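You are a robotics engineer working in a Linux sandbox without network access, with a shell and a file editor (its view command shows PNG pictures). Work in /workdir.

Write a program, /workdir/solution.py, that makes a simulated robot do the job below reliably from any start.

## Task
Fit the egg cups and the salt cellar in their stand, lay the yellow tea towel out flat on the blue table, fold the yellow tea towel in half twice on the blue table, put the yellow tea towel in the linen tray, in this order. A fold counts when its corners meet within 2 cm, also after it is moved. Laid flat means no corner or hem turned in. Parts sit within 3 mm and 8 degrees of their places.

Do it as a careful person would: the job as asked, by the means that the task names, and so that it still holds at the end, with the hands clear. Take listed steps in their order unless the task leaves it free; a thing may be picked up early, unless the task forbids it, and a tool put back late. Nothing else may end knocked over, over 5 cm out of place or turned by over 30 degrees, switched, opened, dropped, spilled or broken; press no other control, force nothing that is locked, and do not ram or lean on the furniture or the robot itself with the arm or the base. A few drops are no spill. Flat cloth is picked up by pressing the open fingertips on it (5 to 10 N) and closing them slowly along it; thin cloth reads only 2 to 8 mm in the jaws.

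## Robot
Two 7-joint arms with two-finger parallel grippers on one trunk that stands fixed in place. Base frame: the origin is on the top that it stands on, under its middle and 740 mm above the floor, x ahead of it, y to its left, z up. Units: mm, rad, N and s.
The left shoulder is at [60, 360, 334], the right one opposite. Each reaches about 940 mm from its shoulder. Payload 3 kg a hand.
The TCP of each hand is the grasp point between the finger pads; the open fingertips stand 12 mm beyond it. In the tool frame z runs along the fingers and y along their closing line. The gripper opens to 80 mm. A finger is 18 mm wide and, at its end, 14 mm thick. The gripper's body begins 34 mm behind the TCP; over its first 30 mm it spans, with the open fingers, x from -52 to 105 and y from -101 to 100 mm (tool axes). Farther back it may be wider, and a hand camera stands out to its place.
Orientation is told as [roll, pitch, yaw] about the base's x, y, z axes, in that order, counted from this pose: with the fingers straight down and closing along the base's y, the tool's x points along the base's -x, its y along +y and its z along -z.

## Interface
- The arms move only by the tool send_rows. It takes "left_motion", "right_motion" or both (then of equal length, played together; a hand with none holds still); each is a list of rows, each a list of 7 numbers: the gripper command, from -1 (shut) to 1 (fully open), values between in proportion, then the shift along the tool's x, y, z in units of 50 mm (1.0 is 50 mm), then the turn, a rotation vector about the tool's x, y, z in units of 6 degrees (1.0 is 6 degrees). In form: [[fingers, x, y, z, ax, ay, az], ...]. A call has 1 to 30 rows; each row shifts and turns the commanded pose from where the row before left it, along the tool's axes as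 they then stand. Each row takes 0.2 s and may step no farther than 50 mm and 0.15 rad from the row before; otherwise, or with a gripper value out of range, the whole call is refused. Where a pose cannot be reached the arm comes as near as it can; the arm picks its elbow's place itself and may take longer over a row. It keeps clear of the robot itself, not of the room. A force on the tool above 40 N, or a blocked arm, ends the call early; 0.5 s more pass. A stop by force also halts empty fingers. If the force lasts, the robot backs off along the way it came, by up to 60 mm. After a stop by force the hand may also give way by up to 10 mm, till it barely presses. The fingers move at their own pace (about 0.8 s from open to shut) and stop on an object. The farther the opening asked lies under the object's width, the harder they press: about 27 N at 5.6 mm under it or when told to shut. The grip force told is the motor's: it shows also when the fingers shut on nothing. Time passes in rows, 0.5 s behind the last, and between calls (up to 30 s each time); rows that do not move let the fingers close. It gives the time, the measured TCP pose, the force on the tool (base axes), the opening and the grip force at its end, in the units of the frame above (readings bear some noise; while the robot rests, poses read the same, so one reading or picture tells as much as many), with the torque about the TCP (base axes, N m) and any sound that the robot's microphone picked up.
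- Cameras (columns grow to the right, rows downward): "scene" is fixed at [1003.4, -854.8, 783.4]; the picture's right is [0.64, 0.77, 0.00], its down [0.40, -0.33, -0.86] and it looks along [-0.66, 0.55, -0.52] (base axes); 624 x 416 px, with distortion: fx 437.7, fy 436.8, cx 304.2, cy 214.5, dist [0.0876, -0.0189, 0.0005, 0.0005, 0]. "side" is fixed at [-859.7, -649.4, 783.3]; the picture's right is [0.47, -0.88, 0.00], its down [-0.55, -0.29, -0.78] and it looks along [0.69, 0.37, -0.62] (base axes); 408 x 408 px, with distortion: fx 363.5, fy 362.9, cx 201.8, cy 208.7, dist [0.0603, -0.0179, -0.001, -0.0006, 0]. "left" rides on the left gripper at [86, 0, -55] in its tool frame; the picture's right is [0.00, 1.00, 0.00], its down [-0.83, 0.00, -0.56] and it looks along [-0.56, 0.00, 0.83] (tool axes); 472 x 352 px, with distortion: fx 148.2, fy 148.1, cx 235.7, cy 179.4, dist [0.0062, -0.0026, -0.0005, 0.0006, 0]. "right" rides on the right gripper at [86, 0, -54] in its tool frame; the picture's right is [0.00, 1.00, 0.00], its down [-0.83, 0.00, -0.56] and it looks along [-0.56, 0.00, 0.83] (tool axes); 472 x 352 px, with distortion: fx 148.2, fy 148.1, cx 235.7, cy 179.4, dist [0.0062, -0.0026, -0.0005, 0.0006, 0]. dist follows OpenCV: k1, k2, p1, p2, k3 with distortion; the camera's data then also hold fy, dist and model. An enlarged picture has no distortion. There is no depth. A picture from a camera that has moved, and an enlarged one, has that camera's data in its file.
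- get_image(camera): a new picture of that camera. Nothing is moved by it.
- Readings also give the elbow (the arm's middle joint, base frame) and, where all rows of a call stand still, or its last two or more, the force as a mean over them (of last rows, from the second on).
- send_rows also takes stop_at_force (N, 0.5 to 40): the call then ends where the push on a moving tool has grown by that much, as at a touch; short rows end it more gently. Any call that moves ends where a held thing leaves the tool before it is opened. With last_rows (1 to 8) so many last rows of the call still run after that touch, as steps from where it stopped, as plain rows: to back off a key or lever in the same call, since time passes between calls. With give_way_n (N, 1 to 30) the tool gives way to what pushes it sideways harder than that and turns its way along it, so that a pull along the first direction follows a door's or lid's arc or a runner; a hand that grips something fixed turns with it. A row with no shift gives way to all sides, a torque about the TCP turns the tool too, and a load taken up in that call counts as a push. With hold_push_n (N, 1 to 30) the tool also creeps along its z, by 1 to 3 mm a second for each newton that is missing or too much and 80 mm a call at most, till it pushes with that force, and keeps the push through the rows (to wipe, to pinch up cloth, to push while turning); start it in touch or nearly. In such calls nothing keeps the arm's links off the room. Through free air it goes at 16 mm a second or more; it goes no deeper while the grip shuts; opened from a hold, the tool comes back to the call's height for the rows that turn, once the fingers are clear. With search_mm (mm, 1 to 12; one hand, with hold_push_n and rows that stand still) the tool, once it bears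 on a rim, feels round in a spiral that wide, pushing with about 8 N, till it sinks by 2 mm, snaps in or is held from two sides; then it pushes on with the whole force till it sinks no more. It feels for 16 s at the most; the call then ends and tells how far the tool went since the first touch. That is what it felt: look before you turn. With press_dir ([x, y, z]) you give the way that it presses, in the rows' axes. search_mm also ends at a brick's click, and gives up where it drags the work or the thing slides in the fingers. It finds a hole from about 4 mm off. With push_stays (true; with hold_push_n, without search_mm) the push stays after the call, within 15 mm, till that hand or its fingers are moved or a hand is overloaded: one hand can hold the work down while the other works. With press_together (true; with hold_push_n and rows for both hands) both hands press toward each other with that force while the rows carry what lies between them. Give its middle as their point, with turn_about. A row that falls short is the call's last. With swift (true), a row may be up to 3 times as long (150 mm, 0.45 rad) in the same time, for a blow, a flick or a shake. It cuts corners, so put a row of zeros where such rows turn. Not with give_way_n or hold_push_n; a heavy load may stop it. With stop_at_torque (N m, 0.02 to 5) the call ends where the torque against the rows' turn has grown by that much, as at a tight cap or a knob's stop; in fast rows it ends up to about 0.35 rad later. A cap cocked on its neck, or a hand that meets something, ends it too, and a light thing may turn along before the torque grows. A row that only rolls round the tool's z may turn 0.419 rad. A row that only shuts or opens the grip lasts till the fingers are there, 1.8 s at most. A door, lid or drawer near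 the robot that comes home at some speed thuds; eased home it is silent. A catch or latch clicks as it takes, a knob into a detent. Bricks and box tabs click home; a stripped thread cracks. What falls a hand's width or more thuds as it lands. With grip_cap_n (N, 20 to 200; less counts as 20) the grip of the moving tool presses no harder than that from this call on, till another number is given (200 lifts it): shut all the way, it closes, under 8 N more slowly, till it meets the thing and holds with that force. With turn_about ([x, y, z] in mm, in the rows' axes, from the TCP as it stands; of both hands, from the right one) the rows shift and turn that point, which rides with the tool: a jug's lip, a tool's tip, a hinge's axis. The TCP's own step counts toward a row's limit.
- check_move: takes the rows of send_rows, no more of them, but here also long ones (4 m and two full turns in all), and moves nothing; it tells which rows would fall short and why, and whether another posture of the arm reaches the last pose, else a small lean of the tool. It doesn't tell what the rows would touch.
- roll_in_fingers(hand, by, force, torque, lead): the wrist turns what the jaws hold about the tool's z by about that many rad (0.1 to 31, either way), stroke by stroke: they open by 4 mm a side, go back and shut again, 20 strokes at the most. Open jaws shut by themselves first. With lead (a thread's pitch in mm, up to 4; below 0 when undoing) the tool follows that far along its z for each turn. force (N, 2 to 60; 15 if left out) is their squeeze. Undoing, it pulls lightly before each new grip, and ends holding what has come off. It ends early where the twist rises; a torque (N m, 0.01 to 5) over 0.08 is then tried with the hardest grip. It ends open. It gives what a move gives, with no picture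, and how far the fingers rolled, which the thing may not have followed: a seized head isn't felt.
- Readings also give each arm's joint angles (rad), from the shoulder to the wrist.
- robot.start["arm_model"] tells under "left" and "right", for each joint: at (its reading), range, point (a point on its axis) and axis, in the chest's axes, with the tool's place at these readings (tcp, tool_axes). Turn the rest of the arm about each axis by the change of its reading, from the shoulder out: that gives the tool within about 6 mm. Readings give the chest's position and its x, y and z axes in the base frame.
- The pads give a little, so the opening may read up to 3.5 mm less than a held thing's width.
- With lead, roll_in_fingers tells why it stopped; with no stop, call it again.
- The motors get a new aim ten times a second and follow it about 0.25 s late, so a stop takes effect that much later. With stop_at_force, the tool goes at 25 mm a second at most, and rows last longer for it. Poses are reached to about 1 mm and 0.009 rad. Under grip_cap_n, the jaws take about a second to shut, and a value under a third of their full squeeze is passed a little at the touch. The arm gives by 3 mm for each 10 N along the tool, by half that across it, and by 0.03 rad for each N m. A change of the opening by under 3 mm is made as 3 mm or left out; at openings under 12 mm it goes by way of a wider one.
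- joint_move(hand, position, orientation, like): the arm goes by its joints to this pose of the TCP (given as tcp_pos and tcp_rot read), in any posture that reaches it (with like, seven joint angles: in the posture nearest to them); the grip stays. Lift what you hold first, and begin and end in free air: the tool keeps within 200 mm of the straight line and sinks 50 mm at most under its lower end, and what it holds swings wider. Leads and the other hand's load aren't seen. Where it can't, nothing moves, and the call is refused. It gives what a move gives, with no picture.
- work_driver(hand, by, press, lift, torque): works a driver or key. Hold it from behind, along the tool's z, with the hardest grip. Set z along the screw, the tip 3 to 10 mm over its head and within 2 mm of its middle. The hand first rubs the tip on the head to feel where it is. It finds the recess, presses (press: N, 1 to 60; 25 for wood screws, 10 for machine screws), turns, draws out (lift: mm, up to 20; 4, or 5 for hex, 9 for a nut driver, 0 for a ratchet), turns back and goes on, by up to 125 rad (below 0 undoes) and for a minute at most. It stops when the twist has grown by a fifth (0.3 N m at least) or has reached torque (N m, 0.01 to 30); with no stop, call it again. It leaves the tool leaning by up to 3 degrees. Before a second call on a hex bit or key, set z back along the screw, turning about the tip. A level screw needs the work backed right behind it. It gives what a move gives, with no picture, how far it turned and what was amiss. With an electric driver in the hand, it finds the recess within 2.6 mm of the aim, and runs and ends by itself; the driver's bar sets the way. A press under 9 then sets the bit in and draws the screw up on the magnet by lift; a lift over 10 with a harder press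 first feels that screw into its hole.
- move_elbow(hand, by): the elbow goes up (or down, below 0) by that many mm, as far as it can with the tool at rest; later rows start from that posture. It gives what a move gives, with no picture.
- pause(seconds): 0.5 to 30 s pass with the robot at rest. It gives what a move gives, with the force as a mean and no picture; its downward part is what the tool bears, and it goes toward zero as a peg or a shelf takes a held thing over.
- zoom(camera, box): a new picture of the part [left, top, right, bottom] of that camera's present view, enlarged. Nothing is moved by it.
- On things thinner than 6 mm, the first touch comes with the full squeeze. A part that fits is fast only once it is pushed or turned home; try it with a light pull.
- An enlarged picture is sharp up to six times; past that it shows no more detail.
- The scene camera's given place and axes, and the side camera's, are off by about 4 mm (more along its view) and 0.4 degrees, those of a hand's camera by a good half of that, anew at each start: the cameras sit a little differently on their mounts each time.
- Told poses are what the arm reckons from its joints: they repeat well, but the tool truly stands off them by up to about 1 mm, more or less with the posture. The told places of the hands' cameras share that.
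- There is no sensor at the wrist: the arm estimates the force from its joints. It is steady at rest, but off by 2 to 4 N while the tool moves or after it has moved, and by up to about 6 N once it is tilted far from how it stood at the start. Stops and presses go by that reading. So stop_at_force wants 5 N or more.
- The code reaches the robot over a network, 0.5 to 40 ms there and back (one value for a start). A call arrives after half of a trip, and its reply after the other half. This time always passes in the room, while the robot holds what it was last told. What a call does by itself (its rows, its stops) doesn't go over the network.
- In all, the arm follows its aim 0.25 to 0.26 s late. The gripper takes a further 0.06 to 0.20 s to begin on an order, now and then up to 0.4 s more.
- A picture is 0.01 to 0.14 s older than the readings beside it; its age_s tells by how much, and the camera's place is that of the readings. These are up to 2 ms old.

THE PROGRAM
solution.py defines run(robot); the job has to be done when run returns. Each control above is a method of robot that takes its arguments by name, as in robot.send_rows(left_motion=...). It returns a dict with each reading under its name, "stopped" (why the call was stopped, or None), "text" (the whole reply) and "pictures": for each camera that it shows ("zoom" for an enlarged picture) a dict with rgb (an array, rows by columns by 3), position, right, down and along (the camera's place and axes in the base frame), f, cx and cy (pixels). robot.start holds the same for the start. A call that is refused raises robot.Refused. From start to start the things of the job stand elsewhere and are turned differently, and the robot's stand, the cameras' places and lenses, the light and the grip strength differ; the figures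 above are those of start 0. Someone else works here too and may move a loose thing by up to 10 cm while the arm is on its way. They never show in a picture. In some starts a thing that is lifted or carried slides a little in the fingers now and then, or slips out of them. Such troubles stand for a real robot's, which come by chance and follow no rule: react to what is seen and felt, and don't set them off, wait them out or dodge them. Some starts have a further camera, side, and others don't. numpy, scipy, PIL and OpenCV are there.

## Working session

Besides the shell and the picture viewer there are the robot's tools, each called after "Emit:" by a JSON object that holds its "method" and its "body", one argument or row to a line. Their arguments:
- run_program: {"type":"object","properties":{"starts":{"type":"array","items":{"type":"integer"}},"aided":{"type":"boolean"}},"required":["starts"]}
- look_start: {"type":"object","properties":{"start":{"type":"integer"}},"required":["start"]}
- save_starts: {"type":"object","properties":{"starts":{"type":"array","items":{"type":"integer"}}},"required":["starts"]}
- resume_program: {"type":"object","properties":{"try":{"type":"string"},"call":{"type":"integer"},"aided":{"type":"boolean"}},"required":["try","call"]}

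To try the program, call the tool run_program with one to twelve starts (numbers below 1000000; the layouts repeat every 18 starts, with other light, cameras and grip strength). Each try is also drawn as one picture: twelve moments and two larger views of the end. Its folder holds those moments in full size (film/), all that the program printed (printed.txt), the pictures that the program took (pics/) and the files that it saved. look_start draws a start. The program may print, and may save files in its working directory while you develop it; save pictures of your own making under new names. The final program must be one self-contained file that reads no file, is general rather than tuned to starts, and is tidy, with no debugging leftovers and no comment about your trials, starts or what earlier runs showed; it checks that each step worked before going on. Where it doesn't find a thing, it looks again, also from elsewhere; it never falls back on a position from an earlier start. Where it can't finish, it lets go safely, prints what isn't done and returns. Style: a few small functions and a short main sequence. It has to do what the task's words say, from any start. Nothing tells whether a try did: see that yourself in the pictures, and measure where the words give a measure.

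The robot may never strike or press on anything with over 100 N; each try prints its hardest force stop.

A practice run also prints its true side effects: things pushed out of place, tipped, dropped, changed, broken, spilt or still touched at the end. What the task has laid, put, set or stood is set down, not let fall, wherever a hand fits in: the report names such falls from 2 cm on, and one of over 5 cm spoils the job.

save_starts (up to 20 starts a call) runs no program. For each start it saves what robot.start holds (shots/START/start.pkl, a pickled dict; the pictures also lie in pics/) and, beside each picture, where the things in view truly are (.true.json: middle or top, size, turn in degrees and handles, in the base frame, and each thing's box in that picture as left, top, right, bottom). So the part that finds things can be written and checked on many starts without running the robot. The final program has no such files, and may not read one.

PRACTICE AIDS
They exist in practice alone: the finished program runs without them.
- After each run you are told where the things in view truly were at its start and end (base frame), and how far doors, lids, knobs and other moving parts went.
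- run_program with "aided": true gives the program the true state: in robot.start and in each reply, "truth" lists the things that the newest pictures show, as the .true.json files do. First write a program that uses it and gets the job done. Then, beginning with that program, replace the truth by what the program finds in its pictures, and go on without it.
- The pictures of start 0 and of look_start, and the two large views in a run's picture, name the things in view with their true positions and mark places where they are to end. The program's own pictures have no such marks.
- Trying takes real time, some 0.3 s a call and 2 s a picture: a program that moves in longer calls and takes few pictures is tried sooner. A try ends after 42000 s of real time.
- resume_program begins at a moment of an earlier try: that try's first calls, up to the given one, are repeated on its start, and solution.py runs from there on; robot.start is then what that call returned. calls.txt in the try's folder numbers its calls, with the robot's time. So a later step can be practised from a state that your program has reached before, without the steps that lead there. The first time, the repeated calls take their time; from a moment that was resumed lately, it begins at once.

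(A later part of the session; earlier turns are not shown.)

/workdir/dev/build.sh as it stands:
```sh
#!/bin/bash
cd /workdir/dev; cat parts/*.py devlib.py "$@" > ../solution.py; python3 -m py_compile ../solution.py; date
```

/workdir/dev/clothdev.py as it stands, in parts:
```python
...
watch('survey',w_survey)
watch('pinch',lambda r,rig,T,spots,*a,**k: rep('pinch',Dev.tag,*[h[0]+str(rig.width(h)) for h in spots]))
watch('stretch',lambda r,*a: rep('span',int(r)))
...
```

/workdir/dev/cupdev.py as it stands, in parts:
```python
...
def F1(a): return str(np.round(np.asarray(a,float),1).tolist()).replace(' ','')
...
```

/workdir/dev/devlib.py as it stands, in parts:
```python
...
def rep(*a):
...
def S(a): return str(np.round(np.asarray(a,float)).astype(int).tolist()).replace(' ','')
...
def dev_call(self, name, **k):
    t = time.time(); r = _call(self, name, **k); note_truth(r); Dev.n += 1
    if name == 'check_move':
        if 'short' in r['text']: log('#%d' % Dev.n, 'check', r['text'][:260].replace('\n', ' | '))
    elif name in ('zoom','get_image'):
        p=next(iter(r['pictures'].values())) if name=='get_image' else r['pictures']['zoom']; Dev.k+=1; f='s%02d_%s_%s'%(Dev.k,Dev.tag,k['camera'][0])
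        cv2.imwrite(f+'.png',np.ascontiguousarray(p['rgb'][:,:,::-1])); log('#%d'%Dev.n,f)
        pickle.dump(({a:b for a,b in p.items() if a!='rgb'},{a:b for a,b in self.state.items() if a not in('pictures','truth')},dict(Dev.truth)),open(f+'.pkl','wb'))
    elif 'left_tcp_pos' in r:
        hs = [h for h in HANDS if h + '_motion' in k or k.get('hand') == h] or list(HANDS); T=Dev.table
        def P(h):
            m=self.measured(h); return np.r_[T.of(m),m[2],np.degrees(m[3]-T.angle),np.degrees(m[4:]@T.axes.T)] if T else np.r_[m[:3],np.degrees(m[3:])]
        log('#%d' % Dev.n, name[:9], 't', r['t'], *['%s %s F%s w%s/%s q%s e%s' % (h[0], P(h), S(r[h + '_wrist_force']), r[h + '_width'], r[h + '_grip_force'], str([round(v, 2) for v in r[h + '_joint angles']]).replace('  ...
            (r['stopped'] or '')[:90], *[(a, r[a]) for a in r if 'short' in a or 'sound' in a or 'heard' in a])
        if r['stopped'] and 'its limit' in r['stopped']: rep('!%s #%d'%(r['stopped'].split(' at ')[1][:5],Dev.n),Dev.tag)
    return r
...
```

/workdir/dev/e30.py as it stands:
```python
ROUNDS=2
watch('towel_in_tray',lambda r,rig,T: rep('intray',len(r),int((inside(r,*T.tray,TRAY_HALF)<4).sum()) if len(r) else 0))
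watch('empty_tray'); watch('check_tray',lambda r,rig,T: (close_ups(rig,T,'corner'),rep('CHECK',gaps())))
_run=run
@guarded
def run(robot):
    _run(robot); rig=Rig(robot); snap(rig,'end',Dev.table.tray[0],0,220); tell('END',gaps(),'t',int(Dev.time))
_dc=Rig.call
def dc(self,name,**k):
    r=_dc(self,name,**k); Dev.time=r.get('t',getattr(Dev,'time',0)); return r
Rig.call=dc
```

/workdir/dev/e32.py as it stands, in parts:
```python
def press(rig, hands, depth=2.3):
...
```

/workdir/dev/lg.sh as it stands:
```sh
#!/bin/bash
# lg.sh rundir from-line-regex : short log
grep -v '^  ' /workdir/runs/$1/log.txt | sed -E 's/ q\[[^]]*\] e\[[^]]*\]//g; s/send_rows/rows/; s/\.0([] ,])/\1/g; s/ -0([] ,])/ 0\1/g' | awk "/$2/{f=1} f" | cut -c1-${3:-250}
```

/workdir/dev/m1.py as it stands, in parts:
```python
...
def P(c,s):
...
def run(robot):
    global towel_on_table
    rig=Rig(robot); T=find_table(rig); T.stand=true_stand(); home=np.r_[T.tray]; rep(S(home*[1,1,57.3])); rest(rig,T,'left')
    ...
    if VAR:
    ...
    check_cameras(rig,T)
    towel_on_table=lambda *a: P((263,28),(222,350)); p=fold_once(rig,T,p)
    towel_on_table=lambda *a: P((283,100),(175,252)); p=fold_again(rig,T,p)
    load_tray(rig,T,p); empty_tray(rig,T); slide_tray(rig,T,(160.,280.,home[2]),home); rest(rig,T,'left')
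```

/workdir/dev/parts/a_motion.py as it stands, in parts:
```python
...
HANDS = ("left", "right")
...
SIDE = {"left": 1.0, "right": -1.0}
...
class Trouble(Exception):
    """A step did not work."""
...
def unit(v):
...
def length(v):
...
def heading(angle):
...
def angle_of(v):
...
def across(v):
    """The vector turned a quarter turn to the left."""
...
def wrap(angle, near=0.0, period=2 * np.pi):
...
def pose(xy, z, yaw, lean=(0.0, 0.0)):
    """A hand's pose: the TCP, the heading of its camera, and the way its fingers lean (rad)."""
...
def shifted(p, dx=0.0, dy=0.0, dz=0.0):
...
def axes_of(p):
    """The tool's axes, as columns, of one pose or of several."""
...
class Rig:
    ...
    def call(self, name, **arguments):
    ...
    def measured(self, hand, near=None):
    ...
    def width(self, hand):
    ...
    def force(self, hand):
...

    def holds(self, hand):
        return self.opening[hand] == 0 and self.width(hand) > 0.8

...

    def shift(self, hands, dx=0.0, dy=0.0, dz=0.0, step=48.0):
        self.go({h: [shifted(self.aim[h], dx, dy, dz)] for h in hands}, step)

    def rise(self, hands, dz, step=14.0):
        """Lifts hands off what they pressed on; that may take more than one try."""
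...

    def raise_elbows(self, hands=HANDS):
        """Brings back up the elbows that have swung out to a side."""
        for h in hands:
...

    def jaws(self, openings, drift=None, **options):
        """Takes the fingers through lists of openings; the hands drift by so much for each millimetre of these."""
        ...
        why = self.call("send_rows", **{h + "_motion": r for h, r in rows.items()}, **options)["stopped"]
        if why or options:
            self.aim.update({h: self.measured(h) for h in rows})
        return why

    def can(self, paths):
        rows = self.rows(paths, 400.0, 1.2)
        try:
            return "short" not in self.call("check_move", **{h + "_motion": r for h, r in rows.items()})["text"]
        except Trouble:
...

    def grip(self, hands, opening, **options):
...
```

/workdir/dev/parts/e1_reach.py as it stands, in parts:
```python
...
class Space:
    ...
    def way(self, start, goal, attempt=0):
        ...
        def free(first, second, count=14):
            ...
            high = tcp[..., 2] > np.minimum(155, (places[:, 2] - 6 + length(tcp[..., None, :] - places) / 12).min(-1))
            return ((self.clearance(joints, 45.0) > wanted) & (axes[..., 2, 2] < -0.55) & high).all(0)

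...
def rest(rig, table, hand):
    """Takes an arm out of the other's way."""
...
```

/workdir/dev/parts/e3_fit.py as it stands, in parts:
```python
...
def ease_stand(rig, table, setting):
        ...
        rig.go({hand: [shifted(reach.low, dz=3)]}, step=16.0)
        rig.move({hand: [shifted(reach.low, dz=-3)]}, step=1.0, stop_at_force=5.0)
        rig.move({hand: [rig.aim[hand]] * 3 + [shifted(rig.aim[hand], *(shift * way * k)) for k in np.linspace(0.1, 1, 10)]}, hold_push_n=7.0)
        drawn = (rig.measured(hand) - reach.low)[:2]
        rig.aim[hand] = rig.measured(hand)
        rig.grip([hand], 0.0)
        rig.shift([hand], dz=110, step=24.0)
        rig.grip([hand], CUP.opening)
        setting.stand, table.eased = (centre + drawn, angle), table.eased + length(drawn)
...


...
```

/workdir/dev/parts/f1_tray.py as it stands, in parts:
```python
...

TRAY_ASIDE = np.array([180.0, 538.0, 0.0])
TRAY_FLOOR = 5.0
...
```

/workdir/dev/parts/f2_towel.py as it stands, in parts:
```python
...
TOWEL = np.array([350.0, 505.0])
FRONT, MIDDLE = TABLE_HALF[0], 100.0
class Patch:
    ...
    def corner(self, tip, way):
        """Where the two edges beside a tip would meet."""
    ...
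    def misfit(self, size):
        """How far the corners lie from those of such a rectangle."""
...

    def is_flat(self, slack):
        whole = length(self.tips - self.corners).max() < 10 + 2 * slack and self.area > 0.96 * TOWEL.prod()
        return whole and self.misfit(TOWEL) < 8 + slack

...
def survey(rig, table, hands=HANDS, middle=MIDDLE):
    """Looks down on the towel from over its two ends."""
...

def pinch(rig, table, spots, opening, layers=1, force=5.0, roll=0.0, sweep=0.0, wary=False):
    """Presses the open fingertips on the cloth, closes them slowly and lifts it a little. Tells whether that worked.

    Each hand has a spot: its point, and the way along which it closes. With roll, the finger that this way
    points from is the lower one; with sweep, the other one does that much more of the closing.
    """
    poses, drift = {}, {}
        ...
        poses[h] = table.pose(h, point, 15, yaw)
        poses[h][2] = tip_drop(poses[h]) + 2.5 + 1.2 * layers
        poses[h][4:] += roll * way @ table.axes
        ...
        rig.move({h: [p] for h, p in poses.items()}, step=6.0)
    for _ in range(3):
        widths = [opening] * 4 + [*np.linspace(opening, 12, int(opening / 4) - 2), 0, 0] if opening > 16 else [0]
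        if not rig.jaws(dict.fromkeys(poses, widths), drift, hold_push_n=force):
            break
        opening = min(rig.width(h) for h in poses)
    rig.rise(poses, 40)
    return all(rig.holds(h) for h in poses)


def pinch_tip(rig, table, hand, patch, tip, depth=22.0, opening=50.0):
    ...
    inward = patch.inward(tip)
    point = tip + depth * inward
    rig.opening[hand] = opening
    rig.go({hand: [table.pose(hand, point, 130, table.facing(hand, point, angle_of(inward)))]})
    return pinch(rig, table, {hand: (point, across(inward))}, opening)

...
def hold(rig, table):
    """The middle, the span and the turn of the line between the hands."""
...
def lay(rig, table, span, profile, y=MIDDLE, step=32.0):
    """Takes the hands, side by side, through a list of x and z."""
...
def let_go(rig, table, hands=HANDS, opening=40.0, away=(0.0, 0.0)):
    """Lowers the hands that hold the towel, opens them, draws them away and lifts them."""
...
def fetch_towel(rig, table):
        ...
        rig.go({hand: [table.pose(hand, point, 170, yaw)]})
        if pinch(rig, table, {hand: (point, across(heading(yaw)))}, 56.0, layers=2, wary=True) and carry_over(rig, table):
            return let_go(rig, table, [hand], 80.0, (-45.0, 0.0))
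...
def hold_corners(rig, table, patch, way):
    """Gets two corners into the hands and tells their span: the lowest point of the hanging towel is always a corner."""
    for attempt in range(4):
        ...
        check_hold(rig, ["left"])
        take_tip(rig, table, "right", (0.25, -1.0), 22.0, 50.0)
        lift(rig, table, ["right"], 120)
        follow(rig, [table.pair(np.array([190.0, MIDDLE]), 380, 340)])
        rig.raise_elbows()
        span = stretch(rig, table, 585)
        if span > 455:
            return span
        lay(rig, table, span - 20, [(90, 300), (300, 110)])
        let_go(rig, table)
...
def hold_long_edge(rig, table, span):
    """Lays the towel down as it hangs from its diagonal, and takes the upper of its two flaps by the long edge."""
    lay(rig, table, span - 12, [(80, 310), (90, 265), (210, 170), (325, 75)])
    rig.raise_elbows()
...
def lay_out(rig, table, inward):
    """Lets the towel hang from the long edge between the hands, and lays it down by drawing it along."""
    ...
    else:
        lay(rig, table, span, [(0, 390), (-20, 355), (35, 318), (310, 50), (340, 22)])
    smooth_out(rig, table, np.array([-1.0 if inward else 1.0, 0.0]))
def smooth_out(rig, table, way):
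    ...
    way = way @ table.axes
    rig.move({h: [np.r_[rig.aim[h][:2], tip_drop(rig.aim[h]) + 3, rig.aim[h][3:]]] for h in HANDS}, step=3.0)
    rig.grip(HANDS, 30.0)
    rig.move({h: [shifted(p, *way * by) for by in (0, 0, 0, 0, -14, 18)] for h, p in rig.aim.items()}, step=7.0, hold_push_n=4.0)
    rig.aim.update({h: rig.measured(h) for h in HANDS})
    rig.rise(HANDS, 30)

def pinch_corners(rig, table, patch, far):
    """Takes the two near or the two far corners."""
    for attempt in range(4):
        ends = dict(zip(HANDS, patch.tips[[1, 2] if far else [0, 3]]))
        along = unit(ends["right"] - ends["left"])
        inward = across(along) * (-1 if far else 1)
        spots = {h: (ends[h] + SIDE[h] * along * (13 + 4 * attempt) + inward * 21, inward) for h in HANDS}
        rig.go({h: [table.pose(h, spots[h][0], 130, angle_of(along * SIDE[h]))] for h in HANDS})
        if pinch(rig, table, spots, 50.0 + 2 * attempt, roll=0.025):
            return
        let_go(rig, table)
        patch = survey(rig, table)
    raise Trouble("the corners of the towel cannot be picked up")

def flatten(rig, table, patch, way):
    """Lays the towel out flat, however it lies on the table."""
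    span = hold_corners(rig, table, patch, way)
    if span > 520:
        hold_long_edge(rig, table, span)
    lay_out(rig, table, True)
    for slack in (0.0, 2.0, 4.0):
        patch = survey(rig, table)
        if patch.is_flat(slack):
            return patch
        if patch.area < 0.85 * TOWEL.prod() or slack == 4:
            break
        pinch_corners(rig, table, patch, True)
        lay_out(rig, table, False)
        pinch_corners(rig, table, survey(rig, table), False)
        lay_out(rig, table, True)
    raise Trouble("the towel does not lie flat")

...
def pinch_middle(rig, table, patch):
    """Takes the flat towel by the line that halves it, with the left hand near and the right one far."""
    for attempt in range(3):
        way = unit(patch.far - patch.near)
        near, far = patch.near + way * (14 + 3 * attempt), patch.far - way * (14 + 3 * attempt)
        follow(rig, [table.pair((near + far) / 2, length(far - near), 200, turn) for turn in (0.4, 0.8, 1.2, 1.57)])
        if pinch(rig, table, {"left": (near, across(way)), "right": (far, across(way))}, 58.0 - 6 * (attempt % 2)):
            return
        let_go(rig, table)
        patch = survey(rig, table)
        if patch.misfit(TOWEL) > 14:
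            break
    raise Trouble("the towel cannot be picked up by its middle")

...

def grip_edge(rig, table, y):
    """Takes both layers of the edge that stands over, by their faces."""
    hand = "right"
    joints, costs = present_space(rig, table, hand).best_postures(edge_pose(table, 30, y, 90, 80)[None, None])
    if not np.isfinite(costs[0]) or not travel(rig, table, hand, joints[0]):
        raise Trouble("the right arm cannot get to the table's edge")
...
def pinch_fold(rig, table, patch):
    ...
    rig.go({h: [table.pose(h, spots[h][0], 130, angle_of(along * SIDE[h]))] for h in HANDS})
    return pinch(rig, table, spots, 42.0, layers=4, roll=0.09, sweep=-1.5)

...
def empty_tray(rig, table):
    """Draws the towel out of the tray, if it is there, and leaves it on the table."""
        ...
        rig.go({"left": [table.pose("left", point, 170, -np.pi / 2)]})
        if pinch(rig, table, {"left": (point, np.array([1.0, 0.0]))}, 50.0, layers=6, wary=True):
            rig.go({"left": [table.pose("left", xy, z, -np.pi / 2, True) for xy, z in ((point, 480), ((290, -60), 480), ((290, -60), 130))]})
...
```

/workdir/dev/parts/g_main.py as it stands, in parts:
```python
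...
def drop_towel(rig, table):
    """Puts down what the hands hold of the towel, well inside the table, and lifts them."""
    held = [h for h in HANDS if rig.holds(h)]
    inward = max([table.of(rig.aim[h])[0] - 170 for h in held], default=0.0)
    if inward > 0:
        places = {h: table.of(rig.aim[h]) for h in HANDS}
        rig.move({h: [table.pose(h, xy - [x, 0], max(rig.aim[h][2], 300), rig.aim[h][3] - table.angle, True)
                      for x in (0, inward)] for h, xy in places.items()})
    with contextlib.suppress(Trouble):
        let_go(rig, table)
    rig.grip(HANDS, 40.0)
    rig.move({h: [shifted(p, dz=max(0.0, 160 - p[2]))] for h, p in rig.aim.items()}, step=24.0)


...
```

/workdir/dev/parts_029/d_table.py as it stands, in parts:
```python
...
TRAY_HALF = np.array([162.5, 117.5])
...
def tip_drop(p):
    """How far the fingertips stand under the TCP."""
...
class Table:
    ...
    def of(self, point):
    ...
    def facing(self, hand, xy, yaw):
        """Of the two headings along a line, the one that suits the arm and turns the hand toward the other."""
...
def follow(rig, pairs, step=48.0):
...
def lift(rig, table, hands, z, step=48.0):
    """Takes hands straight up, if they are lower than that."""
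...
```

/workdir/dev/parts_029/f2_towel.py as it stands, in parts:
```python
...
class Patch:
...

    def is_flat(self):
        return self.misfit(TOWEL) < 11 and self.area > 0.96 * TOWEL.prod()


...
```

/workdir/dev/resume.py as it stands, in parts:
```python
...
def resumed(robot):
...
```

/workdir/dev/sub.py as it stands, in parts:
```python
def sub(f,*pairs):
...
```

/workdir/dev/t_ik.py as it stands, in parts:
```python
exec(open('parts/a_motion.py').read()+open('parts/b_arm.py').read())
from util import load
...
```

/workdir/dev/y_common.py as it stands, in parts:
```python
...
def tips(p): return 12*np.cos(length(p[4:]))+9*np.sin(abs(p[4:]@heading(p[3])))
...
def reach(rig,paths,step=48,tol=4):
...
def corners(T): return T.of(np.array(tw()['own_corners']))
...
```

View /workdir/dev/v.png

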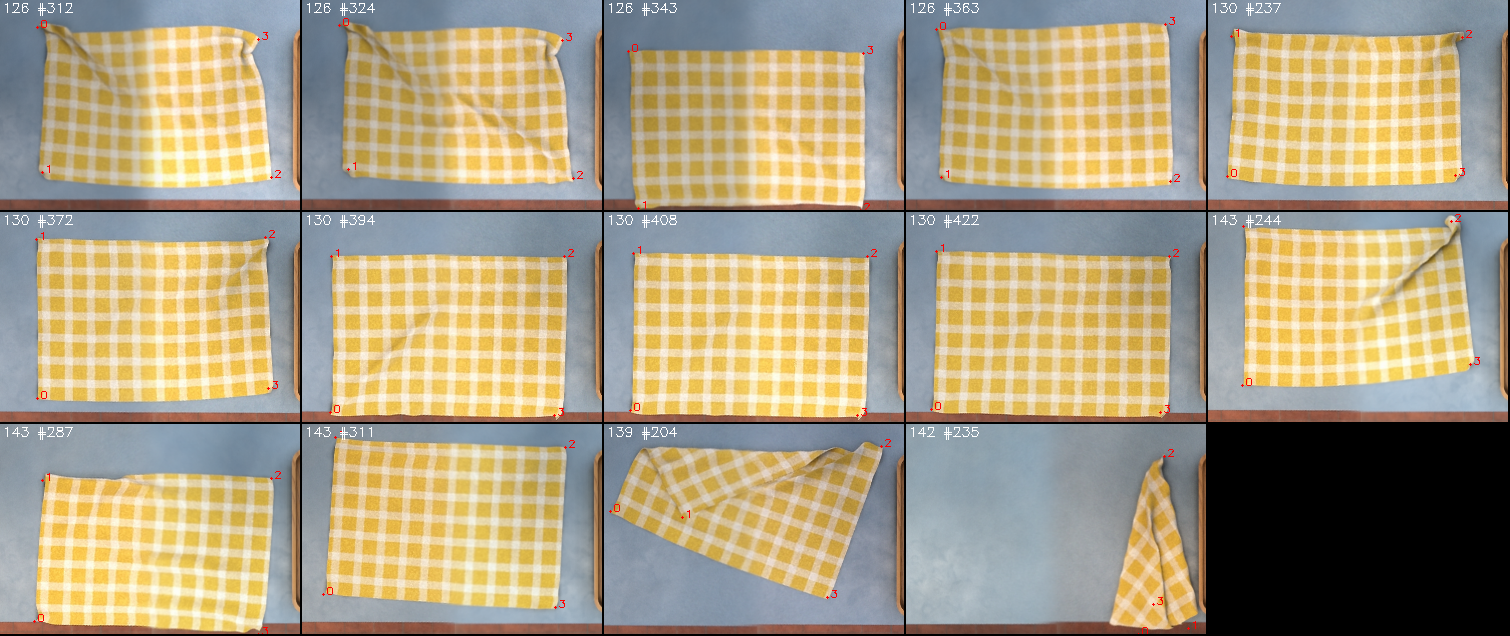

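```bash
cd /workdir/dev; cp -r parts parts_046; python3 - <<'E'
from sub import sub
s=open('parts/a_motion.py').read()
a=s.index('    def holds(self, hand):'); b=s.index('    def shift(self, hands')
s=s[:a]+'''    def holds(self, hand, force=1.0):
        return self.opening[hand] == 0 and self.width(hand) > 1.2 and self.state[hand + "_grip_force"] > force

    def track(self, paths, step, turn=0.14):
        """The poses, one for each row, by which the hands go through their paths in step with each other."""
        track = {h: [self.aim[h]] for h in paths}
        for goals in zip(*paths.values()):
            legs = {h: g - track[h][-1] for h, g in zip(paths, goals)}
            count = max(max(length(d[:3]) / step, length(d[3:]) / turn) for d in legs.values())
            shares = np.linspace(0, 1, max(1, int(np.ceil(count - 1e-6))) + 1)[1:, None]
            for h, d in legs.items():
                track[h] += list(track[h][-1] + shares * d)
        return {h: np.array(poses[1:]) for h, poses in track.items()}

    def rows(self, track):
        rows = {}
        for h, poses in track.items():
            poses = np.vstack([self.aim[h], poses])
            axes = axes_of(poses)
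            back = axes[:-1].transpose(0, 2, 1)
            shifts = (back @ np.diff(poses[:, :3], axis=0)[..., None])[..., 0] / 50
            turns = Rotation.from_matrix(back @ axes[1:]).as_rotvec() / np.radians(6)
            rows[h + "_motion"] = np.c_[np.full(len(shifts), self.opening[h] / 40 - 1), shifts, turns].tolist()
        return rows

    def misses(self, track):
        """How far the hands are from each row of a track."""
        return np.max([length(poses[:, :3] - self.state[h + "_tcp_pos"]) for h, poses in track.items()], axis=0)

    def move(self, paths, step=48.0, **options):
        """Takes each hand through its list of poses. Tells why it stopped early, else None."""
        track = self.track(paths, step)
        for first in range(0, len(self.misses(track)), 30):
            part = {h: poses[first:first + 30] for h, poses in track.items()}
            reply = self.call("send_rows", **self.rows(part), **options)
            allowed = 2.5 if any("short" in key or "reach" in key for key in reply) else 9.0
            why = reply["stopped"] or ("a row fell short" if self.misses(part)[-1] > allowed else None)
            for h, poses in part.items():
                self.aim[h] = self.measured(h, (self.aim[h][3] + poses[-1, 3]) / 2) if why else poses[-1]
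            if why:
                return why
        return None

    def go(self, paths, step=48.0):
        """Like move, but sees to it that the hands arrive."""
        track = self.track(paths, step)
        for _ in range(5):
            why = self.move(track, step)
            if why and "short" not in why and "left the tool" not in why:
                raise Trouble(why)
            misses = self.misses(track)
            if misses[-1] < 4:
                return
            self.aim.update({h: self.measured(h) for h in track})
            track = {h: poses[min(misses.argmin() + 1, len(poses) - 1):] for h, poses in track.items()}
        raise Trouble("a hand cannot get to its place")

'''+s[b:]
open('parts/a_motion.py','w').write(s)
sub('parts/a_motion.py',
('''    def raise_elbows(self''','''    def press(self, hands, depth=2.3):
        """Lowers hands in small steps, till the arms give by that much; each millimetre is about 2 N."""
        def given(h):
            return self.measured(h)[2] - self.aim[h][2]

        wanted = {h: depth + np.clip(given(h), -1.0, 0.8) for h in hands}
        for _ in range(12):
            steps = {h: np.clip(wanted[h] - given(h), 0, 1.5) for h in hands}
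            if max(steps.values()) < 0.4 or self.move({h: [shifted(self.aim[h], dz=-d)] for h, d in steps.items()}):
                return

    def raise_elbows(self'''),
('def jaws(self, openings, drift=None, **options):','def jaws(self, openings, drift=None, **options):'),
('''        if why or options:
''','''        if why:
'''),
('''        rows = self.rows(paths, 400.0, 1.2)
        try:
            return "short" not in self.call("check_move", **{h + "_motion": r for h, r in rows.items()})["text"]''',
'''        try:
            return "short" not in self.call("check_move", **self.rows(self.track(paths, 400.0, 1.2)))["text"]'''))
sub('parts/f1_tray.py',('180.0, 538.0','180.0, 518.0'))
sub('parts/e1_reach.py',('axes[..., 2, 2] < -0.55','axes[..., 2, 2] < -0.5'))
sub('parts/e3_fit.py',('''        rig.move({hand: [shifted(reach.low, dz=-3)]}, step=1.0, stop_at_force=5.0)
        rig.move({hand: [rig.aim[hand]] * 3 + [shifted(rig.aim[hand], *(shift * way * k)) for k in np.linspace(0.1, 1, 10)]}, hold_push_n=7.0)
        drawn = (rig.measured(hand) - reach.low)[:2]
        rig.aim[hand] = rig.measured(hand)
        rig.grip([hand], 0.0)
        rig.shift([hand], dz=110, step=24.0)
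''','''        rig.press([hand], 3.0)
        rig.move({hand: [shifted(rig.aim[hand], *shift * way)]}, step=4.0)
        drawn = (rig.measured(hand) - reach.low)[:2]
        rig.rise([hand], 110, step=24.0)
'''))
sub('parts/f2_towel.py',
('''def pinch(rig, table, spots, opening, layers=1, force=5.0, roll=0.0, sweep=0.0, wary=False):
    """Presses the open fingertips on the cloth, closes them slowly and lifts it a little. Tells whether that worked.''',
'''def pinch(rig, table, spots, opening, layers=1, roll=0.0, sweep=0.0, wary=False):
    """Presses the open fingertips on the cloth, closes them slowly and lifts it a little. Tells which hands missed.'''),
('tip_drop(poses[h]) + 2.5 + 1.2 * layers','tip_drop(poses[h]) + 3.0 + 1.2 * layers'),
('''    for _ in range(3):
        widths = [opening] * 4 + [*np.linspace(opening, 12, int(opening / 4) - 2), 0, 0] if opening > 16 else [0]
        if not rig.jaws(dict.fromkeys(poses, widths), drift, hold_push_n=force):
            break
        opening = min(rig.width(h) for h in poses)
    rig.rise(poses, 40)
    return all(rig.holds(h) for h in poses)
''','''    rig.press(poses)
    rig.jaws(dict.fromkeys(poses, [*np.linspace(opening, 12, 7)[1:], 0, 0]), drift)
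    rig.rise(poses, 42)
    return [h for h in poses if not rig.holds(h, 2.8)]
'''),
('''    point = tip + depth * inward
    rig.opening[hand] = opening
    rig.go({hand: [table.pose(hand, point, 130, table.facing(hand, point, angle_of(inward)))]})
    return pinch(''','''    point = np.minimum(tip + depth * inward, (FRONT - 12, table.tray[0][1] - TRAY_HALF[1] - 48))
    rig.opening[hand] = opening
    rig.go({hand: [table.pose(hand, point, 130, table.facing(hand, point, angle_of(inward)))]})
    return not pinch('''),
('if pinch(rig, table, {hand: (point, across(heading(yaw)))}, 56.0, layers=2, wary=True) and carry_over','if not pinch(rig, table, {hand: (point, across(heading(yaw)))}, 56.0, layers=2, wary=True) and carry_over'),
('''(0.25, -1.0), 22.0, 50.0)
        lift(rig, table, ["right"], 120)
        follow(rig, [table.pair(np.array([190.0, MIDDLE]), 380, 340)])''','''(0.25, -1.0), 22.0, 50.0, middle=235.0)
        lift(rig, table, ["right"], 120)
        follow(rig, [table.pair(np.array([190.0, MIDDLE]), 380, 370)])'''),
('''        if span > 455:
            return span
        lay(rig, table, span - 20, [(90, 300), (300, 110)])''','''        if span > 555:
            return span
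        lay(rig, table, span - 20, [(70, 370), (90, 300), (300, 110)])'''),
('"""Gets two corners into the hands and tells their span: the lowest point of the hanging towel is always a corner."""','"""Gets opposite corners into the hands and tells their span: the hanging towel\'s lowest point is always a corner."""'),
('[(80, 310), (90, 265), (210, 170), (325, 75)]','[(60, 355), (85, 300), (210, 170), (325, 75)]'),
('[(0, 390), (-20, 355), (35, 318), (310, 50), (340, 22)]','[(0, 390), (-20, 355), (30, 318), (292, 50), (320, 22)]'),
('''tip_drop(rig.aim[h]) + 3, rig.aim[h][3:]]] for h in HANDS}, step=3.0)
    rig.grip(HANDS, 30.0)
    rig.move({h: [shifted(p, *way * by) for by in (0, 0, 0, 0, -14, 18)] for h, p in rig.aim.items()}, step=7.0, hold_push_n=4.0)
    rig.aim.update({h: rig.measured(h) for h in HANDS})
''','''tip_drop(rig.aim[h]) + 4, rig.aim[h][3:]]] for h in HANDS}, step=3.0)
    rig.grip(HANDS, 30.0)
    rig.press(HANDS, 1.8)
    rig.move({h: [shifted(p, *way * by) for by in (-14, 18)] for h, p in rig.aim.items()}, step=7.0)
'''),
('''    """Takes the two near or the two far corners."""
    for attempt in range(4):
        ends = dict(zip(HANDS, patch.tips[[1, 2] if far else [0, 3]]))
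        along = unit(ends["right"] - ends["left"])
        inward = across(along) * (-1 if far else 1)
        spots = {h: (ends[h] + SIDE[h] * along * (13 + 4 * attempt) + inward * 21, inward) for h in HANDS}
        rig.go({h: [table.pose(h, spots[h][0], 130, angle_of(along * SIDE[h]))] for h in HANDS})
        if pinch(rig, table, spots, 50.0 + 2 * attempt, roll=0.025):
            return
        let_go(rig, table)
        patch = survey(rig, table)
''','''    """Takes the two near or the two far corners. A hand that misses looks again and tries a little farther in."""
    ends = dict(zip(HANDS, (1, 2) if far else (0, 3)))
    along = unit(patch.tips[ends["right"]] - patch.tips[ends["left"]])
    inward, hands = across(along) * (-1 if far else 1), HANDS
    for deeper in (0, 4, 8, 12):
        spots = {h: (patch.tips[ends[h]] + SIDE[h] * along * (14 + deeper) + inward * (21 + deeper), inward) for h in hands}
        rig.go({h: [table.pose(h, spots[h][0], 130, angle_of(along * SIDE[h]))] for h in hands})
        hands = pinch(rig, table, spots, 50.0, roll=0.025)
        if not hands:
            return
        let_go(rig, table, hands)
        patch = survey(rig, table, hands)
'''),
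('''    span = hold_corners(rig, table, patch, way)
    if span > 520:
        hold_long_edge(rig, table, span)
    lay_out(rig, table, True)
    for slack in (0.0, 2.0, 4.0):
        patch = survey(rig, table)
        if patch.is_flat(slack):
            return patch
        if patch.area < 0.85 * TOWEL.prod() or slack == 4:
            break
        pinch_corners(rig, table, patch, True)
        lay_out(rig, table, False)
        pinch_corners(rig, table, survey(rig, table), False)
        lay_out(rig, table, True)
    raise''','''    if patch.area < 0.85 * TOWEL.prod() or patch.misfit(TOWEL) > 45:
        hold_long_edge(rig, table, hold_corners(rig, table, patch, way))
        lay_out(rig, table, True)
    for attempt in range(7):
        patch = survey(rig, table)
        if patch.is_flat():
            return patch
        if patch.area < 0.8 * TOWEL.prod() or attempt == 6:
            break
        pinch_corners(rig, table, patch, far=attempt % 2 == 0)
        lay_out(rig, table, inward=attempt % 2 == 1)
    raise'''),
('''    def is_flat(self, slack):
        whole = length(self.tips - self.corners).max() < 10 + 2 * slack and self.area > 0.96 * TOWEL.prod()
        return whole and self.misfit(TOWEL) < 8 + slack''','''    def is_flat(self):
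        whole = length(self.tips - self.corners).max() < 8 and self.area > 0.96 * TOWEL.prod()
        return whole and self.misfit(TOWEL) < 9 and self.tips[:, 0].max() < FRONT - 4'''),
('''    for attempt in range(3):
        way = unit(patch.far - patch.near)
        near, far = patch.near + way * (14 + 3 * attempt), patch.far - way * (14 + 3 * attempt)
        follow(rig, [table.pair((near + far) / 2, length(far - near), 200, turn) for turn in (0.4, 0.8, 1.2, 1.57)])
        if pinch(rig, table, {"left": (near, across(way)), "right": (far, across(way))}, 58.0 - 6 * (attempt % 2)):
            return
        let_go(rig, table)
        patch = survey(rig, table)
        if patch.misfit(TOWEL) > 14:
            break
''','''    ends, way, hands = {"left": patch.near, "right": patch.far}, unit(patch.far - patch.near), HANDS
    follow(rig, [table.pair((patch.near + patch.far) / 2, TOWEL[0] - 28, 200, turn) for turn in (0.4, 0.8, 1.2, 1.57)])
    for inset in (14, 18, 22):
        hands = pinch(rig, table, {h: (ends[h] + SIDE[h] * inset * way, across(way)) for h in hands}, 58.0)
        if not hands:
            return
        let_go(rig, table, hands, 58.0)
'''),
('''    grip_edge(rig, table, y)
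    rig.go({"left": [table.pose("left", near, 200, 0.0)]})
    if not pinch(rig, table, {"left": (near, across(way))}, 58.0, layers=2):
        raise Trouble("the fold cannot be picked up")
''','''    rig.go({"right": [table.pose("right", (260, y - 260), 300, np.pi / 2)], "left": [table.pose("left", near, 200, 0.0)]})
    rig.go({"left": [table.pose("left", near, 100, 0.0)]})
    grip_edge(rig, table, y)
    if all(pinch(rig, table, {"left": (near + deeper * way, across(way))}, 58.0, layers=2) for deeper in (0, 4, 8)):
        raise Trouble("the fold cannot be picked up")
'''),
('''    return pinch(rig, table, spots, 42.0''','''    return not pinch(rig, table, spots, 42.0'''),
('''        if pinch(rig, table, {"left": (point, np.array([1.0, 0.0]))}''','''        if not pinch(rig, table, {"left": (point, np.array([1.0, 0.0]))}'''),
)
sub('parts/g_main.py',('''    """Puts down what the hands hold of the towel, well inside the table, and lifts them."""
    held = [h for h in HANDS if rig.holds(h)]
    inward = max([table.of(rig.aim[h])[0] - 170 for h in held], default=0.0)
    if inward > 0:
        places = {h: table.of(rig.aim[h]) for h in HANDS}
        rig.move({h: [table.pose(h, xy - [x, 0], max(rig.aim[h][2], 300), rig.aim[h][3] - table.angle, True)
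                      for x in (0, inward)] for h, xy in places.items()})
    with contextlib.suppress(Trouble):
        let_go(rig, table)
    rig.grip(HANDS, 40.0)
    rig.move({h: [shifted(p, dz=max(0.0, 160 - p[2]))] for h, p in rig.aim.items()}, step=24.0)
''','''    """Puts down what the hands hold of the towel, in the middle of the table, and lifts them."""
    held = [h for h in HANDS if rig.holds(h)]
    for h in set(HANDS) - set(held):
        with contextlib.suppress(Trouble):
            rig.grip([h], 40.0)
            rig.rise([h], max(0.0, 160 - rig.aim[h][2]), 24.0)
            if held:
                rest(rig, table, h)
    if held:
        with contextlib.suppress(Trouble):
            lift(rig, table, held, 300)
            for x, z in ((200.0, 330), (90.0, 120)):
                pair = table.pair(np.array([x, MIDDLE]), min(hold(rig, table)[1], 300) if len(held) > 1 else 0, z)
                rig.go({h: [pair[h]] for h in held}, 36.0)
        with contextlib.suppress(Trouble):
            let_go(rig, table, held)
        rig.grip(held, 40.0)
'''))
E
grep -n "rig.go(.*stop_at\|rig.go(.*hold_" parts/*; cat sub.py
```

```text
def sub(f,*pairs):
    s=open(f).read()
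    for a,b in pairs:
        assert a in s,(f,a)
        s=s.replace(a,b)
    open(f,'w').write(s)
```

```bash
cd /workdir/dev; python3 - <<'E'
from sub import sub
sub('devlib.py',("if 'short' in a or 'sound' in a or 'heard' in a])","if name!='move_elbow' and not a.startswith(('left_','right_','chest')) and a not in('t','text','stopped','pictures','truth')])"))
sub('clothdev.py',("*[h[0]+str(rig.width(h)) for h in spots]","*['%s%s/%d'%(h[0],rig.width(h),rig.state[h+'_grip_force']) for h in spots]"))
sub('m1.py',('empty_tray(rig,T); ',''),('towel_on_table=lambda *a: P((263','towel_on_table=lambda *a: P((263'))
E
cat > e33.py <<'E'
def trial(rig,T,spots,opening,mode):
    poses={}
    for h,(pt,way) in spots.items():
        yaw=wrap(angle_of(way)+np.pi/2,rig.aim[h][3]-T.angle,np.pi); poses[h]=T.pose(h,np.array(pt,float),15,yaw); poses[h][2]=tip_drop(poses[h])+4.2; rig.opening[h]=opening
    rig.go({h:[shifted(p,dz=60)] for h,p in poses.items()}); rig.go({h:[shifted(p,dz=25)] for h,p in poses.items()},step=20.); rig.move({h:[p] for h,p in poses.items()},step=6.)
    rig.press(poses); f=[rig.force(h)[2] for h in spots]; ramp=lambda w:[*np.linspace(opening,w,7)[1:]]
    J=lambda W,**k: rig.jaws(dict.fromkeys(poses,W),**k)
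    if mode==0: J(ramp(12)+[0,0])
    if mode==1: J(ramp(9)+[9]); rig.shift(poses,dz=4); J([0])
    if mode==2: J(ramp(12)+[0,0],grip_cap_n=40.)
    if mode==3: J(ramp(12)+[12]); J([0])
    if mode==4: J(ramp(12)+[0,0]); rig.shift(poses,dz=3); J([7]); J([0])
    rig.rise(poses,42); b=[(rig.width(h),rig.state[h+'_grip_force']) for h in spots]
    rep(mode,S(f),F1(b))
    rig.shift(poses,dz=-26,step=12.); rig.grip(poses,opening,grip_cap_n=200.); rig.shift(poses,dz=40)
@guarded
def run(robot):
    rig,T=resumed(robot); X=np.array([1.,0.])
    for k in range(16):
        x=60+(k%4)*75; dy=(215,130,185,155)[k//4]
        trial(rig,T,{'left':((x,100+dy),X),'right':((x,100-dy),X)},50.,1+(k+k//4)%4)
E
./build.sh cupdev.py clothdev.py m1.py; for s in 2 18 19; do python3 mock.py $s 1 2>&1 | tail -22; done; ./build.sh cupdev.py clothdev.py resume.py e33.py
```

```text
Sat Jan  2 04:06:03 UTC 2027
tray #137 [152,471,1]
CLOSE 81 lay_hanging 8 206
t 144.6
tray #361 [44,366,-6]
CLOSE 38 fetch_towel 91 5
CLOSE 38 fetch_towel 108 -10
CLOSE 38 fetch_towel 76 -10
CLOSE 39 fetch_towel 57 -20
CLOSE 40 fetch_towel 63 -17
CLOSE 41 fetch_towel 46 -36
CLOSE 42 fetch_towel 28 -28
CLOSE 43  63 -29
CLOSE 43  166 -12
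t 378.3
CLOSE 45  183 -2
CLOSE 331 pinch_fold 7 225
CLOSE 332 pinch_fold 7 225
CLOSE 333 pinch_fold 7 216
CLOSE 333 pinch_fold 7 209
CLOSE 334 pinch_fold 7 207
CLOSE 335 pinch_fold 7 206
CLOSE 336 pinch_fold 7 205
CLOSE 337 pinch_fold 7 205
CLOSE 338 pinch_fold 7 204
CLOSE 339 pinch_fold 7 203
CLOSE 340 pinch_fold 7 203
CLOSE 341 pinch_fold 7 202
CLOSE 342 pinch_fold 7 202
CLOSE 343 pinch_fold 7 201
CLOSE 344 pinch_fold 7 200
CLOSE 345 pinch_fold 7 200
CLOSE 346 pinch_fold 7 202
CLOSE 346 pinch_fold 7 209
CLOSE 346 pinch_fold 8 219
CLOSE 347 pinch_fold 8 224
t 375.9
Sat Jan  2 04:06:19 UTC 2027
```

Emit:
{"method": "resume_program", "body": {
  "try": "029_start115",
  "call": 309,
  "aided": true
}}

```text
start 115: the program ran to its end; ended at 521 s after 19 calls; force stops 2, the hardest at 49 N; side effects: drying towel is still touched; picture: runs/049_start115/film.png
truly, at the start (base frame, mm): egg cup stand middle [238.0, -251.0, 8.0], turned -89.0 degrees; banded egg cup middle [-16.0, -155.0, 26.0], turned 48.0 degrees; banded egg cup middle [132.0, -134.0, 26.0], turned 50.0 degrees; banded egg cup middle [337.0, -92.0, 26.0], turned -60.0 degrees; banded egg cup middle [78.0, -209.0, 26.0], turned -65.0 degrees; blue salt cellar middle [414.0, -118.0, 35.0], turned 86.0 degrees; yellow tea towel middle [-417.0, -422.0, 23.0], its own corners [[-261.0, -449.0, 1.0], [-377.0, -443.0, 1.0], [-454.0, -329.0, 24.0], [-500.0, -543.0, 1.0]], 25% lying open; linen tray inside top [625.0, 361.0, 5.0], turned -117.0 degrees
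truly, at the end (base frame, mm): egg cup stand middle [241.0, -248.0, 8.0], turned -89.0 degrees; banded egg cup middle [279.0, -207.0, 34.0], turned 3.0 degrees; banded egg cup middle [202.0, -289.0, 34.0], turned 171.0 degrees; banded egg cup middle [281.0, -288.0, 34.0], turned -150.0 degrees; banded egg cup middle [199.0, -208.0, 34.0], turned -50.0 degrees; blue salt cellar middle [241.0, -248.0, 43.0], turned 116.0 degrees; yellow tea towel middle [499.0, 69.0, 1.0], its own corners [[429.0, -232.0, 1.0], [208.0, -1.0, 1.0], [569.0, 353.0, 2.0], [798.0, 122.0, 2.0]], 96% lying open; blue table top [290.0, 134.0, 0.0], turned -135.0 degrees; linen tray inside top [522.0, 532.0, 5.0], turned -137.0 degrees; linen tray middle [522.0, 532.0, 15.0], turned 43.0 degrees
```

```bash
cd /workdir/dev; cat ../runs/049_start115/rep.txt; ./lg.sh 049_start115 '#' 260 | tail -22; tail -22 /tmp/mock_start19/log.txt | cut -c1-200 | head -5; cat /tmp/mock_start2/rep.txt
```

```text
!45 N  #6 
!49 N  #19 
EXC #19 Trouble('stopped in row 1 (right hand): the force on the tool passed its limit at 49 N (the readings are from after the stop); the commanded pose is n ['trial', 'shift', 'go']
#5 rows t 506.7 l [58.7 314.8 42.3 -90 -0.3 0.1] F[2,-1,2] w49.8/0.2 r [59.5 -115.3 41.2 90.1 -0.2 0] F[0,-1,-1] w49.5/0  ("left joints allow a turn about the tool's z of", [2.094, -5.061]) ("right joints allow a turn about the tool's z of", [2.618, -4.712]) (
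#6 rows t 508.1 l [60.4 315.2 40.7 -89.7 -2.1 0.7] F[2,-2,0] w49.5/0 r [59.6 -115 27.3 90 -0.2 0] F[0,-2,-3] w49.5/0.1 stopped in row 5 (left hand): the force on the tool passed its limit at 45 N (the readings ("left joints allow a turn about the tool's z of",
REP !45 N  #6 
#7 rows t 508.9 l [60.5 315.3 40.8 -89.6 -1.9 0.7] F[0,-2,4] w49.8/0.2 r [59.6 -115 26.4 90.1 -0.2 0] F[0,-2,-2] w49.5/0.1  ("left joints allow a turn about the tool's z of", [2.094, -5.061]) ("right joints allow a turn about the tool's z of", [2.618, -4.887])
#8 rows t 509.6 l [60.5 315.3 40.8 -89.6 -2 0.7] F[0,-2,4] w49.8/0.6 r [59.7 -114.7 24.9 90.1 -0.2 0] F[1,-2,-2] w49.5/0.1  ("left joints allow a turn about the tool's z of", [2.094, -5.061]) ("right joints allow a turn about the tool's z of", [2.618, -4.887])
#9 rows t 510.4 l [60.5 315.3 40.8 -89.6 -2 0.7] F[0,-2,4] w49.8/0.4 r [59.6 -114.6 22.9 90.1 -0.2 0] F[0,-1,-1] w49.5/0.1  ("left joints allow a turn about the tool's z of", [2.094, -5.061]) ("right joints allow a turn about the tool's z of", [2.618, -4.887])
#10 rows t 511.1 l [60.5 315.3 40.8 -89.6 -2 0.7] F[0,-2,4] w49.8/0.3 r [59.8 -114.8 21.9 90.1 -0.2 0.1] F[0,-1,-1] w49.5/0  ("left joints allow a turn about the tool's z of", [2.094, -5.061]) ("right joints allow a turn about the tool's z of", [2.618, -4.887]
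#11 rows t 511.9 l [60.5 315.3 40.8 -89.6 -2 0.7] F[0,-2,4] w49.8/0 r [59.6 -114.6 19.8 90.1 -0.2 0] F[0,-1,-2] w49.5/0.1  ("left joints allow a turn about the tool's z of", [2.094, -5.061]) ("right joints allow a turn about the tool's z of", [2.618, -4.887]) 
#12 rows t 512.6 l [60.5 315.3 40.8 -89.6 -2 0.7] F[0,-2,4] w49.8/0.1 r [59.3 -114.9 18.8 90.1 -0.2 0] F[0,-1,-2] w49.5/0.1  ("left joints allow a turn about the tool's z of", [2.094, -5.061]) ("right joints allow a turn about the tool's z of", [2.618, -4.887]
#13 rows t 513.3 l [60.5 315.3 40.8 -89.6 -2 0.7] F[0,-2,4] w49.8/0.6 r [59.4 -114.6 16.6 90.1 -0.2 0] F[0,-1,-1] w49.5/0  ("left joints allow a turn about the tool's z of", [2.094, -5.061]) ("right joints allow a turn about the tool's z of", [2.618, -4.887]) 
#14 rows t 514.1 l [60.5 315.3 40.8 -89.6 -2 0.7] F[0,-2,4] w49.8/0 r [59.5 -114.6 15.4 90 -0.2 0] F[1,0,-2] w49.5/0  ("left joints allow a turn about the tool's z of", [2.094, -5.061]) ("right joints allow a turn about the tool's z of", [2.618, -4.887]) ('sto
#15 rows t 514.8 l [60.5 315.3 40.8 -89.6 -2 0.7] F[0,-2,3] w49.8/0.8 r [59.5 -115 13.9 90 -0.2 0] F[0,0,-1] w49.5/0  ("left joints allow a turn about the tool's z of", [2.094, -5.061]) ("right joints allow a turn about the tool's z of", [2.618, -4.887]) ('sto
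#16 rows t 515.6 l [60.5 315.3 40.8 -89.6 -2 0.7] F[0,-2,4] w49.8/0.3 r [59.5 -114.9 13.5 90 -0.2 0] F[0,0,1] w49.5/0.1  ("left joints allow a turn about the tool's z of", [2.094, -5.061]) ("right joints allow a turn about the tool's z of", [2.618, -4.887]) ('
#17 rows t 516.3 l [60.5 315.3 40.8 -89.6 -2 0.7] F[0,-2,3] w49.8/0.1 r [59.5 -114.8 13.6 90 -0.1 0] F[0,1,2] w49.5/0.1  ("left joints allow a turn about the tool's z of", [2.094, -5.061]) ("right joints allow a turn about the tool's z of", [2.618, -4.887]) ('
#18 rows t 520.4 l [60.6 315.9 41.7 -89.6 -1.8 1] F[2,0,3] w8.6/0.2 r [59.5 -115.1 13.8 89.9 -0.1 0.1] F[0,-2,2] w7.6/0.1  ("left joints allow a turn about the tool's z of", [2.094, -5.061]) ("right joints allow a turn about the tool's z of", [2.618, -4.887]) 
#19 rows t 521 l [60.5 315.7 41.7 -89.6 -1.9 1] F[1,-2,-2] w8.6/0 r [59.5 -114.9 13.5 89.8 -0.2 0.2] F[-2,-2,3] w7.6/0 stopped in row 1 (right hand): the force on the tool passed its limit at 49 N (the reading ("left joints allow a turn about the tool's z of",
REP !49 N  #19 
Traceback (most recent call last):
<run_path>.Trouble: stopped in row 1 (right hand): the force on the tool passed its limit at 49 N (the readings are from after the stop); the commanded pose is now the measured one

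REP EXC #19 Trouble('stopped in row 1 (right hand): the force on the tool passed its limit at 49 N (the readings are from after the stop); the commanded pose is n ['trial', 'shift', 'go']
REAL 31
corners [[49,-767,1],[-2,-875,1],[-122,-884,35],[22,-1020,1]]
>> slide_tray
>> travel
#353 joint_mov t 365.5 r [91.9 -77.6 208.5 50.6 -2.8 3.9] F[0,0,0] w22.0/0.0 q[1.09,0.03,-0.01,2.41,0.05,0.62,0.94] e[104,-280,648] 
#354 joint_mov t 365.5 r [379.0 -1043.2 421.4 -73.9 -3.4 -7.7] F[0,0,0] w22.0/0.0 q[-1.76,-0.26,-0.25,2.15,-0.18,1.15,0.13] e[43,-352,660] 
[152,464,0]
tray #11 [152,471,1]
sv #15 0.25 top 76 [232,112,210,273] A1.00 [504,348,504,348] mis1 tip0 err [1034,1085,623,530]
cam [-1.4,0.4] [-0.2,-0.2]
mid err [-5.4,-831.8] [-353.4,-831.8]
pinch pinch_middle l2.5/25 r2.5/25
sv #48 0.25 top 76 [232,112,210,273] A0.44 [348,218,348,218]  tip0 err [892,945,632,549]
FOLD1 [232,210,112,273,286,138]
pinch fold_again l2.5/25
sv #88 0.25 top 76 [232,112,210,273] A0.25 [248,174,248,174]  tip0 err [920,965,738,677]
FOLD2 [232,210,112,273,286,138] [[81,113,0],[30,13,0],[-180,-6,0],[69,-119,0]]
tray #100 [152,471,1]
sv #103 0.25 top 76 [232,112,210,273] A0.25 [248,174,248,174]  tip0 err [920,965,738,677]
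pinch pinch_fold l2.5/25 r2.5/25
LOADED #125 0.25 top 76 [232,112,210,273] [232,210,112,273,286,138]
tray #137 [152,471,1]
```

```bash
cd /workdir/dev; python3 - <<'E'
from sub import sub
sub('devlib.py',("if name!='move_elbow' and not a.startswith(('left_','right_','chest')) and a not in('t','text','stopped','pictures','truth')])","if name!='move_elbow' and any(w in a for w in('reach','short','sound','heard'))])"))
sub('e33.py',('(215,130,185,155)','(190,130,175,150)'),('rig.shift(poses,dz=4)','rig.rise(poses,4)'),('rig.shift(poses,dz=3)','rig.rise(poses,3)'))
E
./build.sh cupdev.py clothdev.py resume.py e33.py
```

```text
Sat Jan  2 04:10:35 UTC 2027
```

Emit:
{"method": "resume_program", "body": {
  "try": "029_start115",
  "call": 309,
  "aided": true
}}

```text
start 115: the program ran to its end; ended at 853 s after 212 calls; force stops 0; side effects: none; picture: runs/050_start115/film.png
truly, at the start (base frame, mm): egg cup stand middle [238.0, -251.0, 8.0], turned -89.0 degrees; banded egg cup middle [-16.0, -155.0, 26.0], turned 48.0 degrees; banded egg cup middle [132.0, -134.0, 26.0], turned 50.0 degrees; banded egg cup middle [337.0, -92.0, 26.0], turned -60.0 degrees; banded egg cup middle [78.0, -209.0, 26.0], turned -65.0 degrees; blue salt cellar middle [414.0, -118.0, 35.0], turned 86.0 degrees; yellow tea towel middle [-417.0, -422.0, 23.0], its own corners [[-261.0, -449.0, 1.0], [-377.0, -443.0, 1.0], [-454.0, -329.0, 24.0], [-500.0, -543.0, 1.0]], 25% lying open; linen tray inside top [625.0, 361.0, 5.0], turned -117.0 degrees
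truly, at the end (base frame, mm): egg cup stand middle [241.0, -248.0, 8.0], turned -89.0 degrees; banded egg cup middle [279.0, -207.0, 34.0], turned 3.0 degrees; banded egg cup middle [202.0, -289.0, 34.0], turned 171.0 degrees; banded egg cup middle [281.0, -288.0, 34.0], turned -150.0 degrees; banded egg cup middle [199.0, -208.0, 34.0], turned -50.0 degrees; blue salt cellar middle [241.0, -248.0, 43.0], turned 116.0 degrees; yellow tea towel middle [489.0, 88.0, 5.0], its own corners [[432.0, -186.0, 1.0], [207.0, 22.0, 1.0], [596.0, 344.0, 5.0], [763.0, 155.0, 2.0]], 76% lying open; blue table top [290.0, 134.0, 0.0], turned -135.0 degrees; linen tray inside top [513.0, 547.0, 5.0], turned -138.0 degrees
```

```bash
cd /workdir/dev; sort ../runs/050_start115/rep.txt | cut -c1-100
```

```text
1 [4,0] [[2.3,24.1],[2.3,19.3]]
1 [5,4] [[0.0,22.3],[2.6,15.6]]
1 [6,0] [[2.6,4.6],[2.3,19.0]]
1 [7,4] [[2.3,21.0],[2.0,30.9]]
2 [4,4] [[2.3,6.3],[2.0,4.8]]
2 [4,5] [[2.3,5.9],[2.6,5.7]]
2 [5,11] [[2.3,8.1],[0.0,24.3]]
2 [6,3] [[2.6,9.5],[2.6,6.6]]
3 [3,2] [[2.6,7.0],[2.6,4.5]]
3 [4,3] [[2.6,3.6],[2.6,4.5]]
3 [4,4] [[1.3,31.1],[2.6,6.5]]
3 [5,4] [[2.6,4.6],[2.3,7.7]]
4 [4,4] [[2.3,25.0],[2.3,27.4]]
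4 [4,5] [[2.3,23.7],[12.2,29.5]]
4 [4,6] [[2.3,26.1],[2.3,26.0]]
4 [5,6] [[2.0,24.3],[2.3,22.4]]
```

```bash
cd /workdir/dev; python3 - <<'E'
from sub import sub
sub('parts/f2_towel.py',('''    rig.rise(poses, 42)
    return [h''','''    rig.rise(poses, 3)
    slack = [h for h in poses if rig.width(h) > 1.2 and not rig.holds(h, 15.0)]
    if slack:
        rig.jaws({h: [rig.width(h) + 4.5] for h in slack})
        rig.grip(slack, 0.0)
    rig.rise(poses, 39)
    return [h'''),
('''    points from is the lower one; with sweep, the other one does that much more of the closing.
''','''    points from is the lower one; with sweep, the other one does that much more of the closing. Fingers that have
    shut while rubbing on the table often hold feebly, and are shut anew just above it.
'''))
sub('e30.py',('ROUNDS=2','ROUNDS=3'))
E
./build.sh cupdev.py clothdev.py m1.py; python3 mock.py 20 1 2>&1 | tail; ./build.sh cupdev.py clothdev.py e30.py
```

```text
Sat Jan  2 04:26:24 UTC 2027
tray #368 [152,471,1]
CLOSE 311 lay_hanging 8 206
t 376.9
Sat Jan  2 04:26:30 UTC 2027
```

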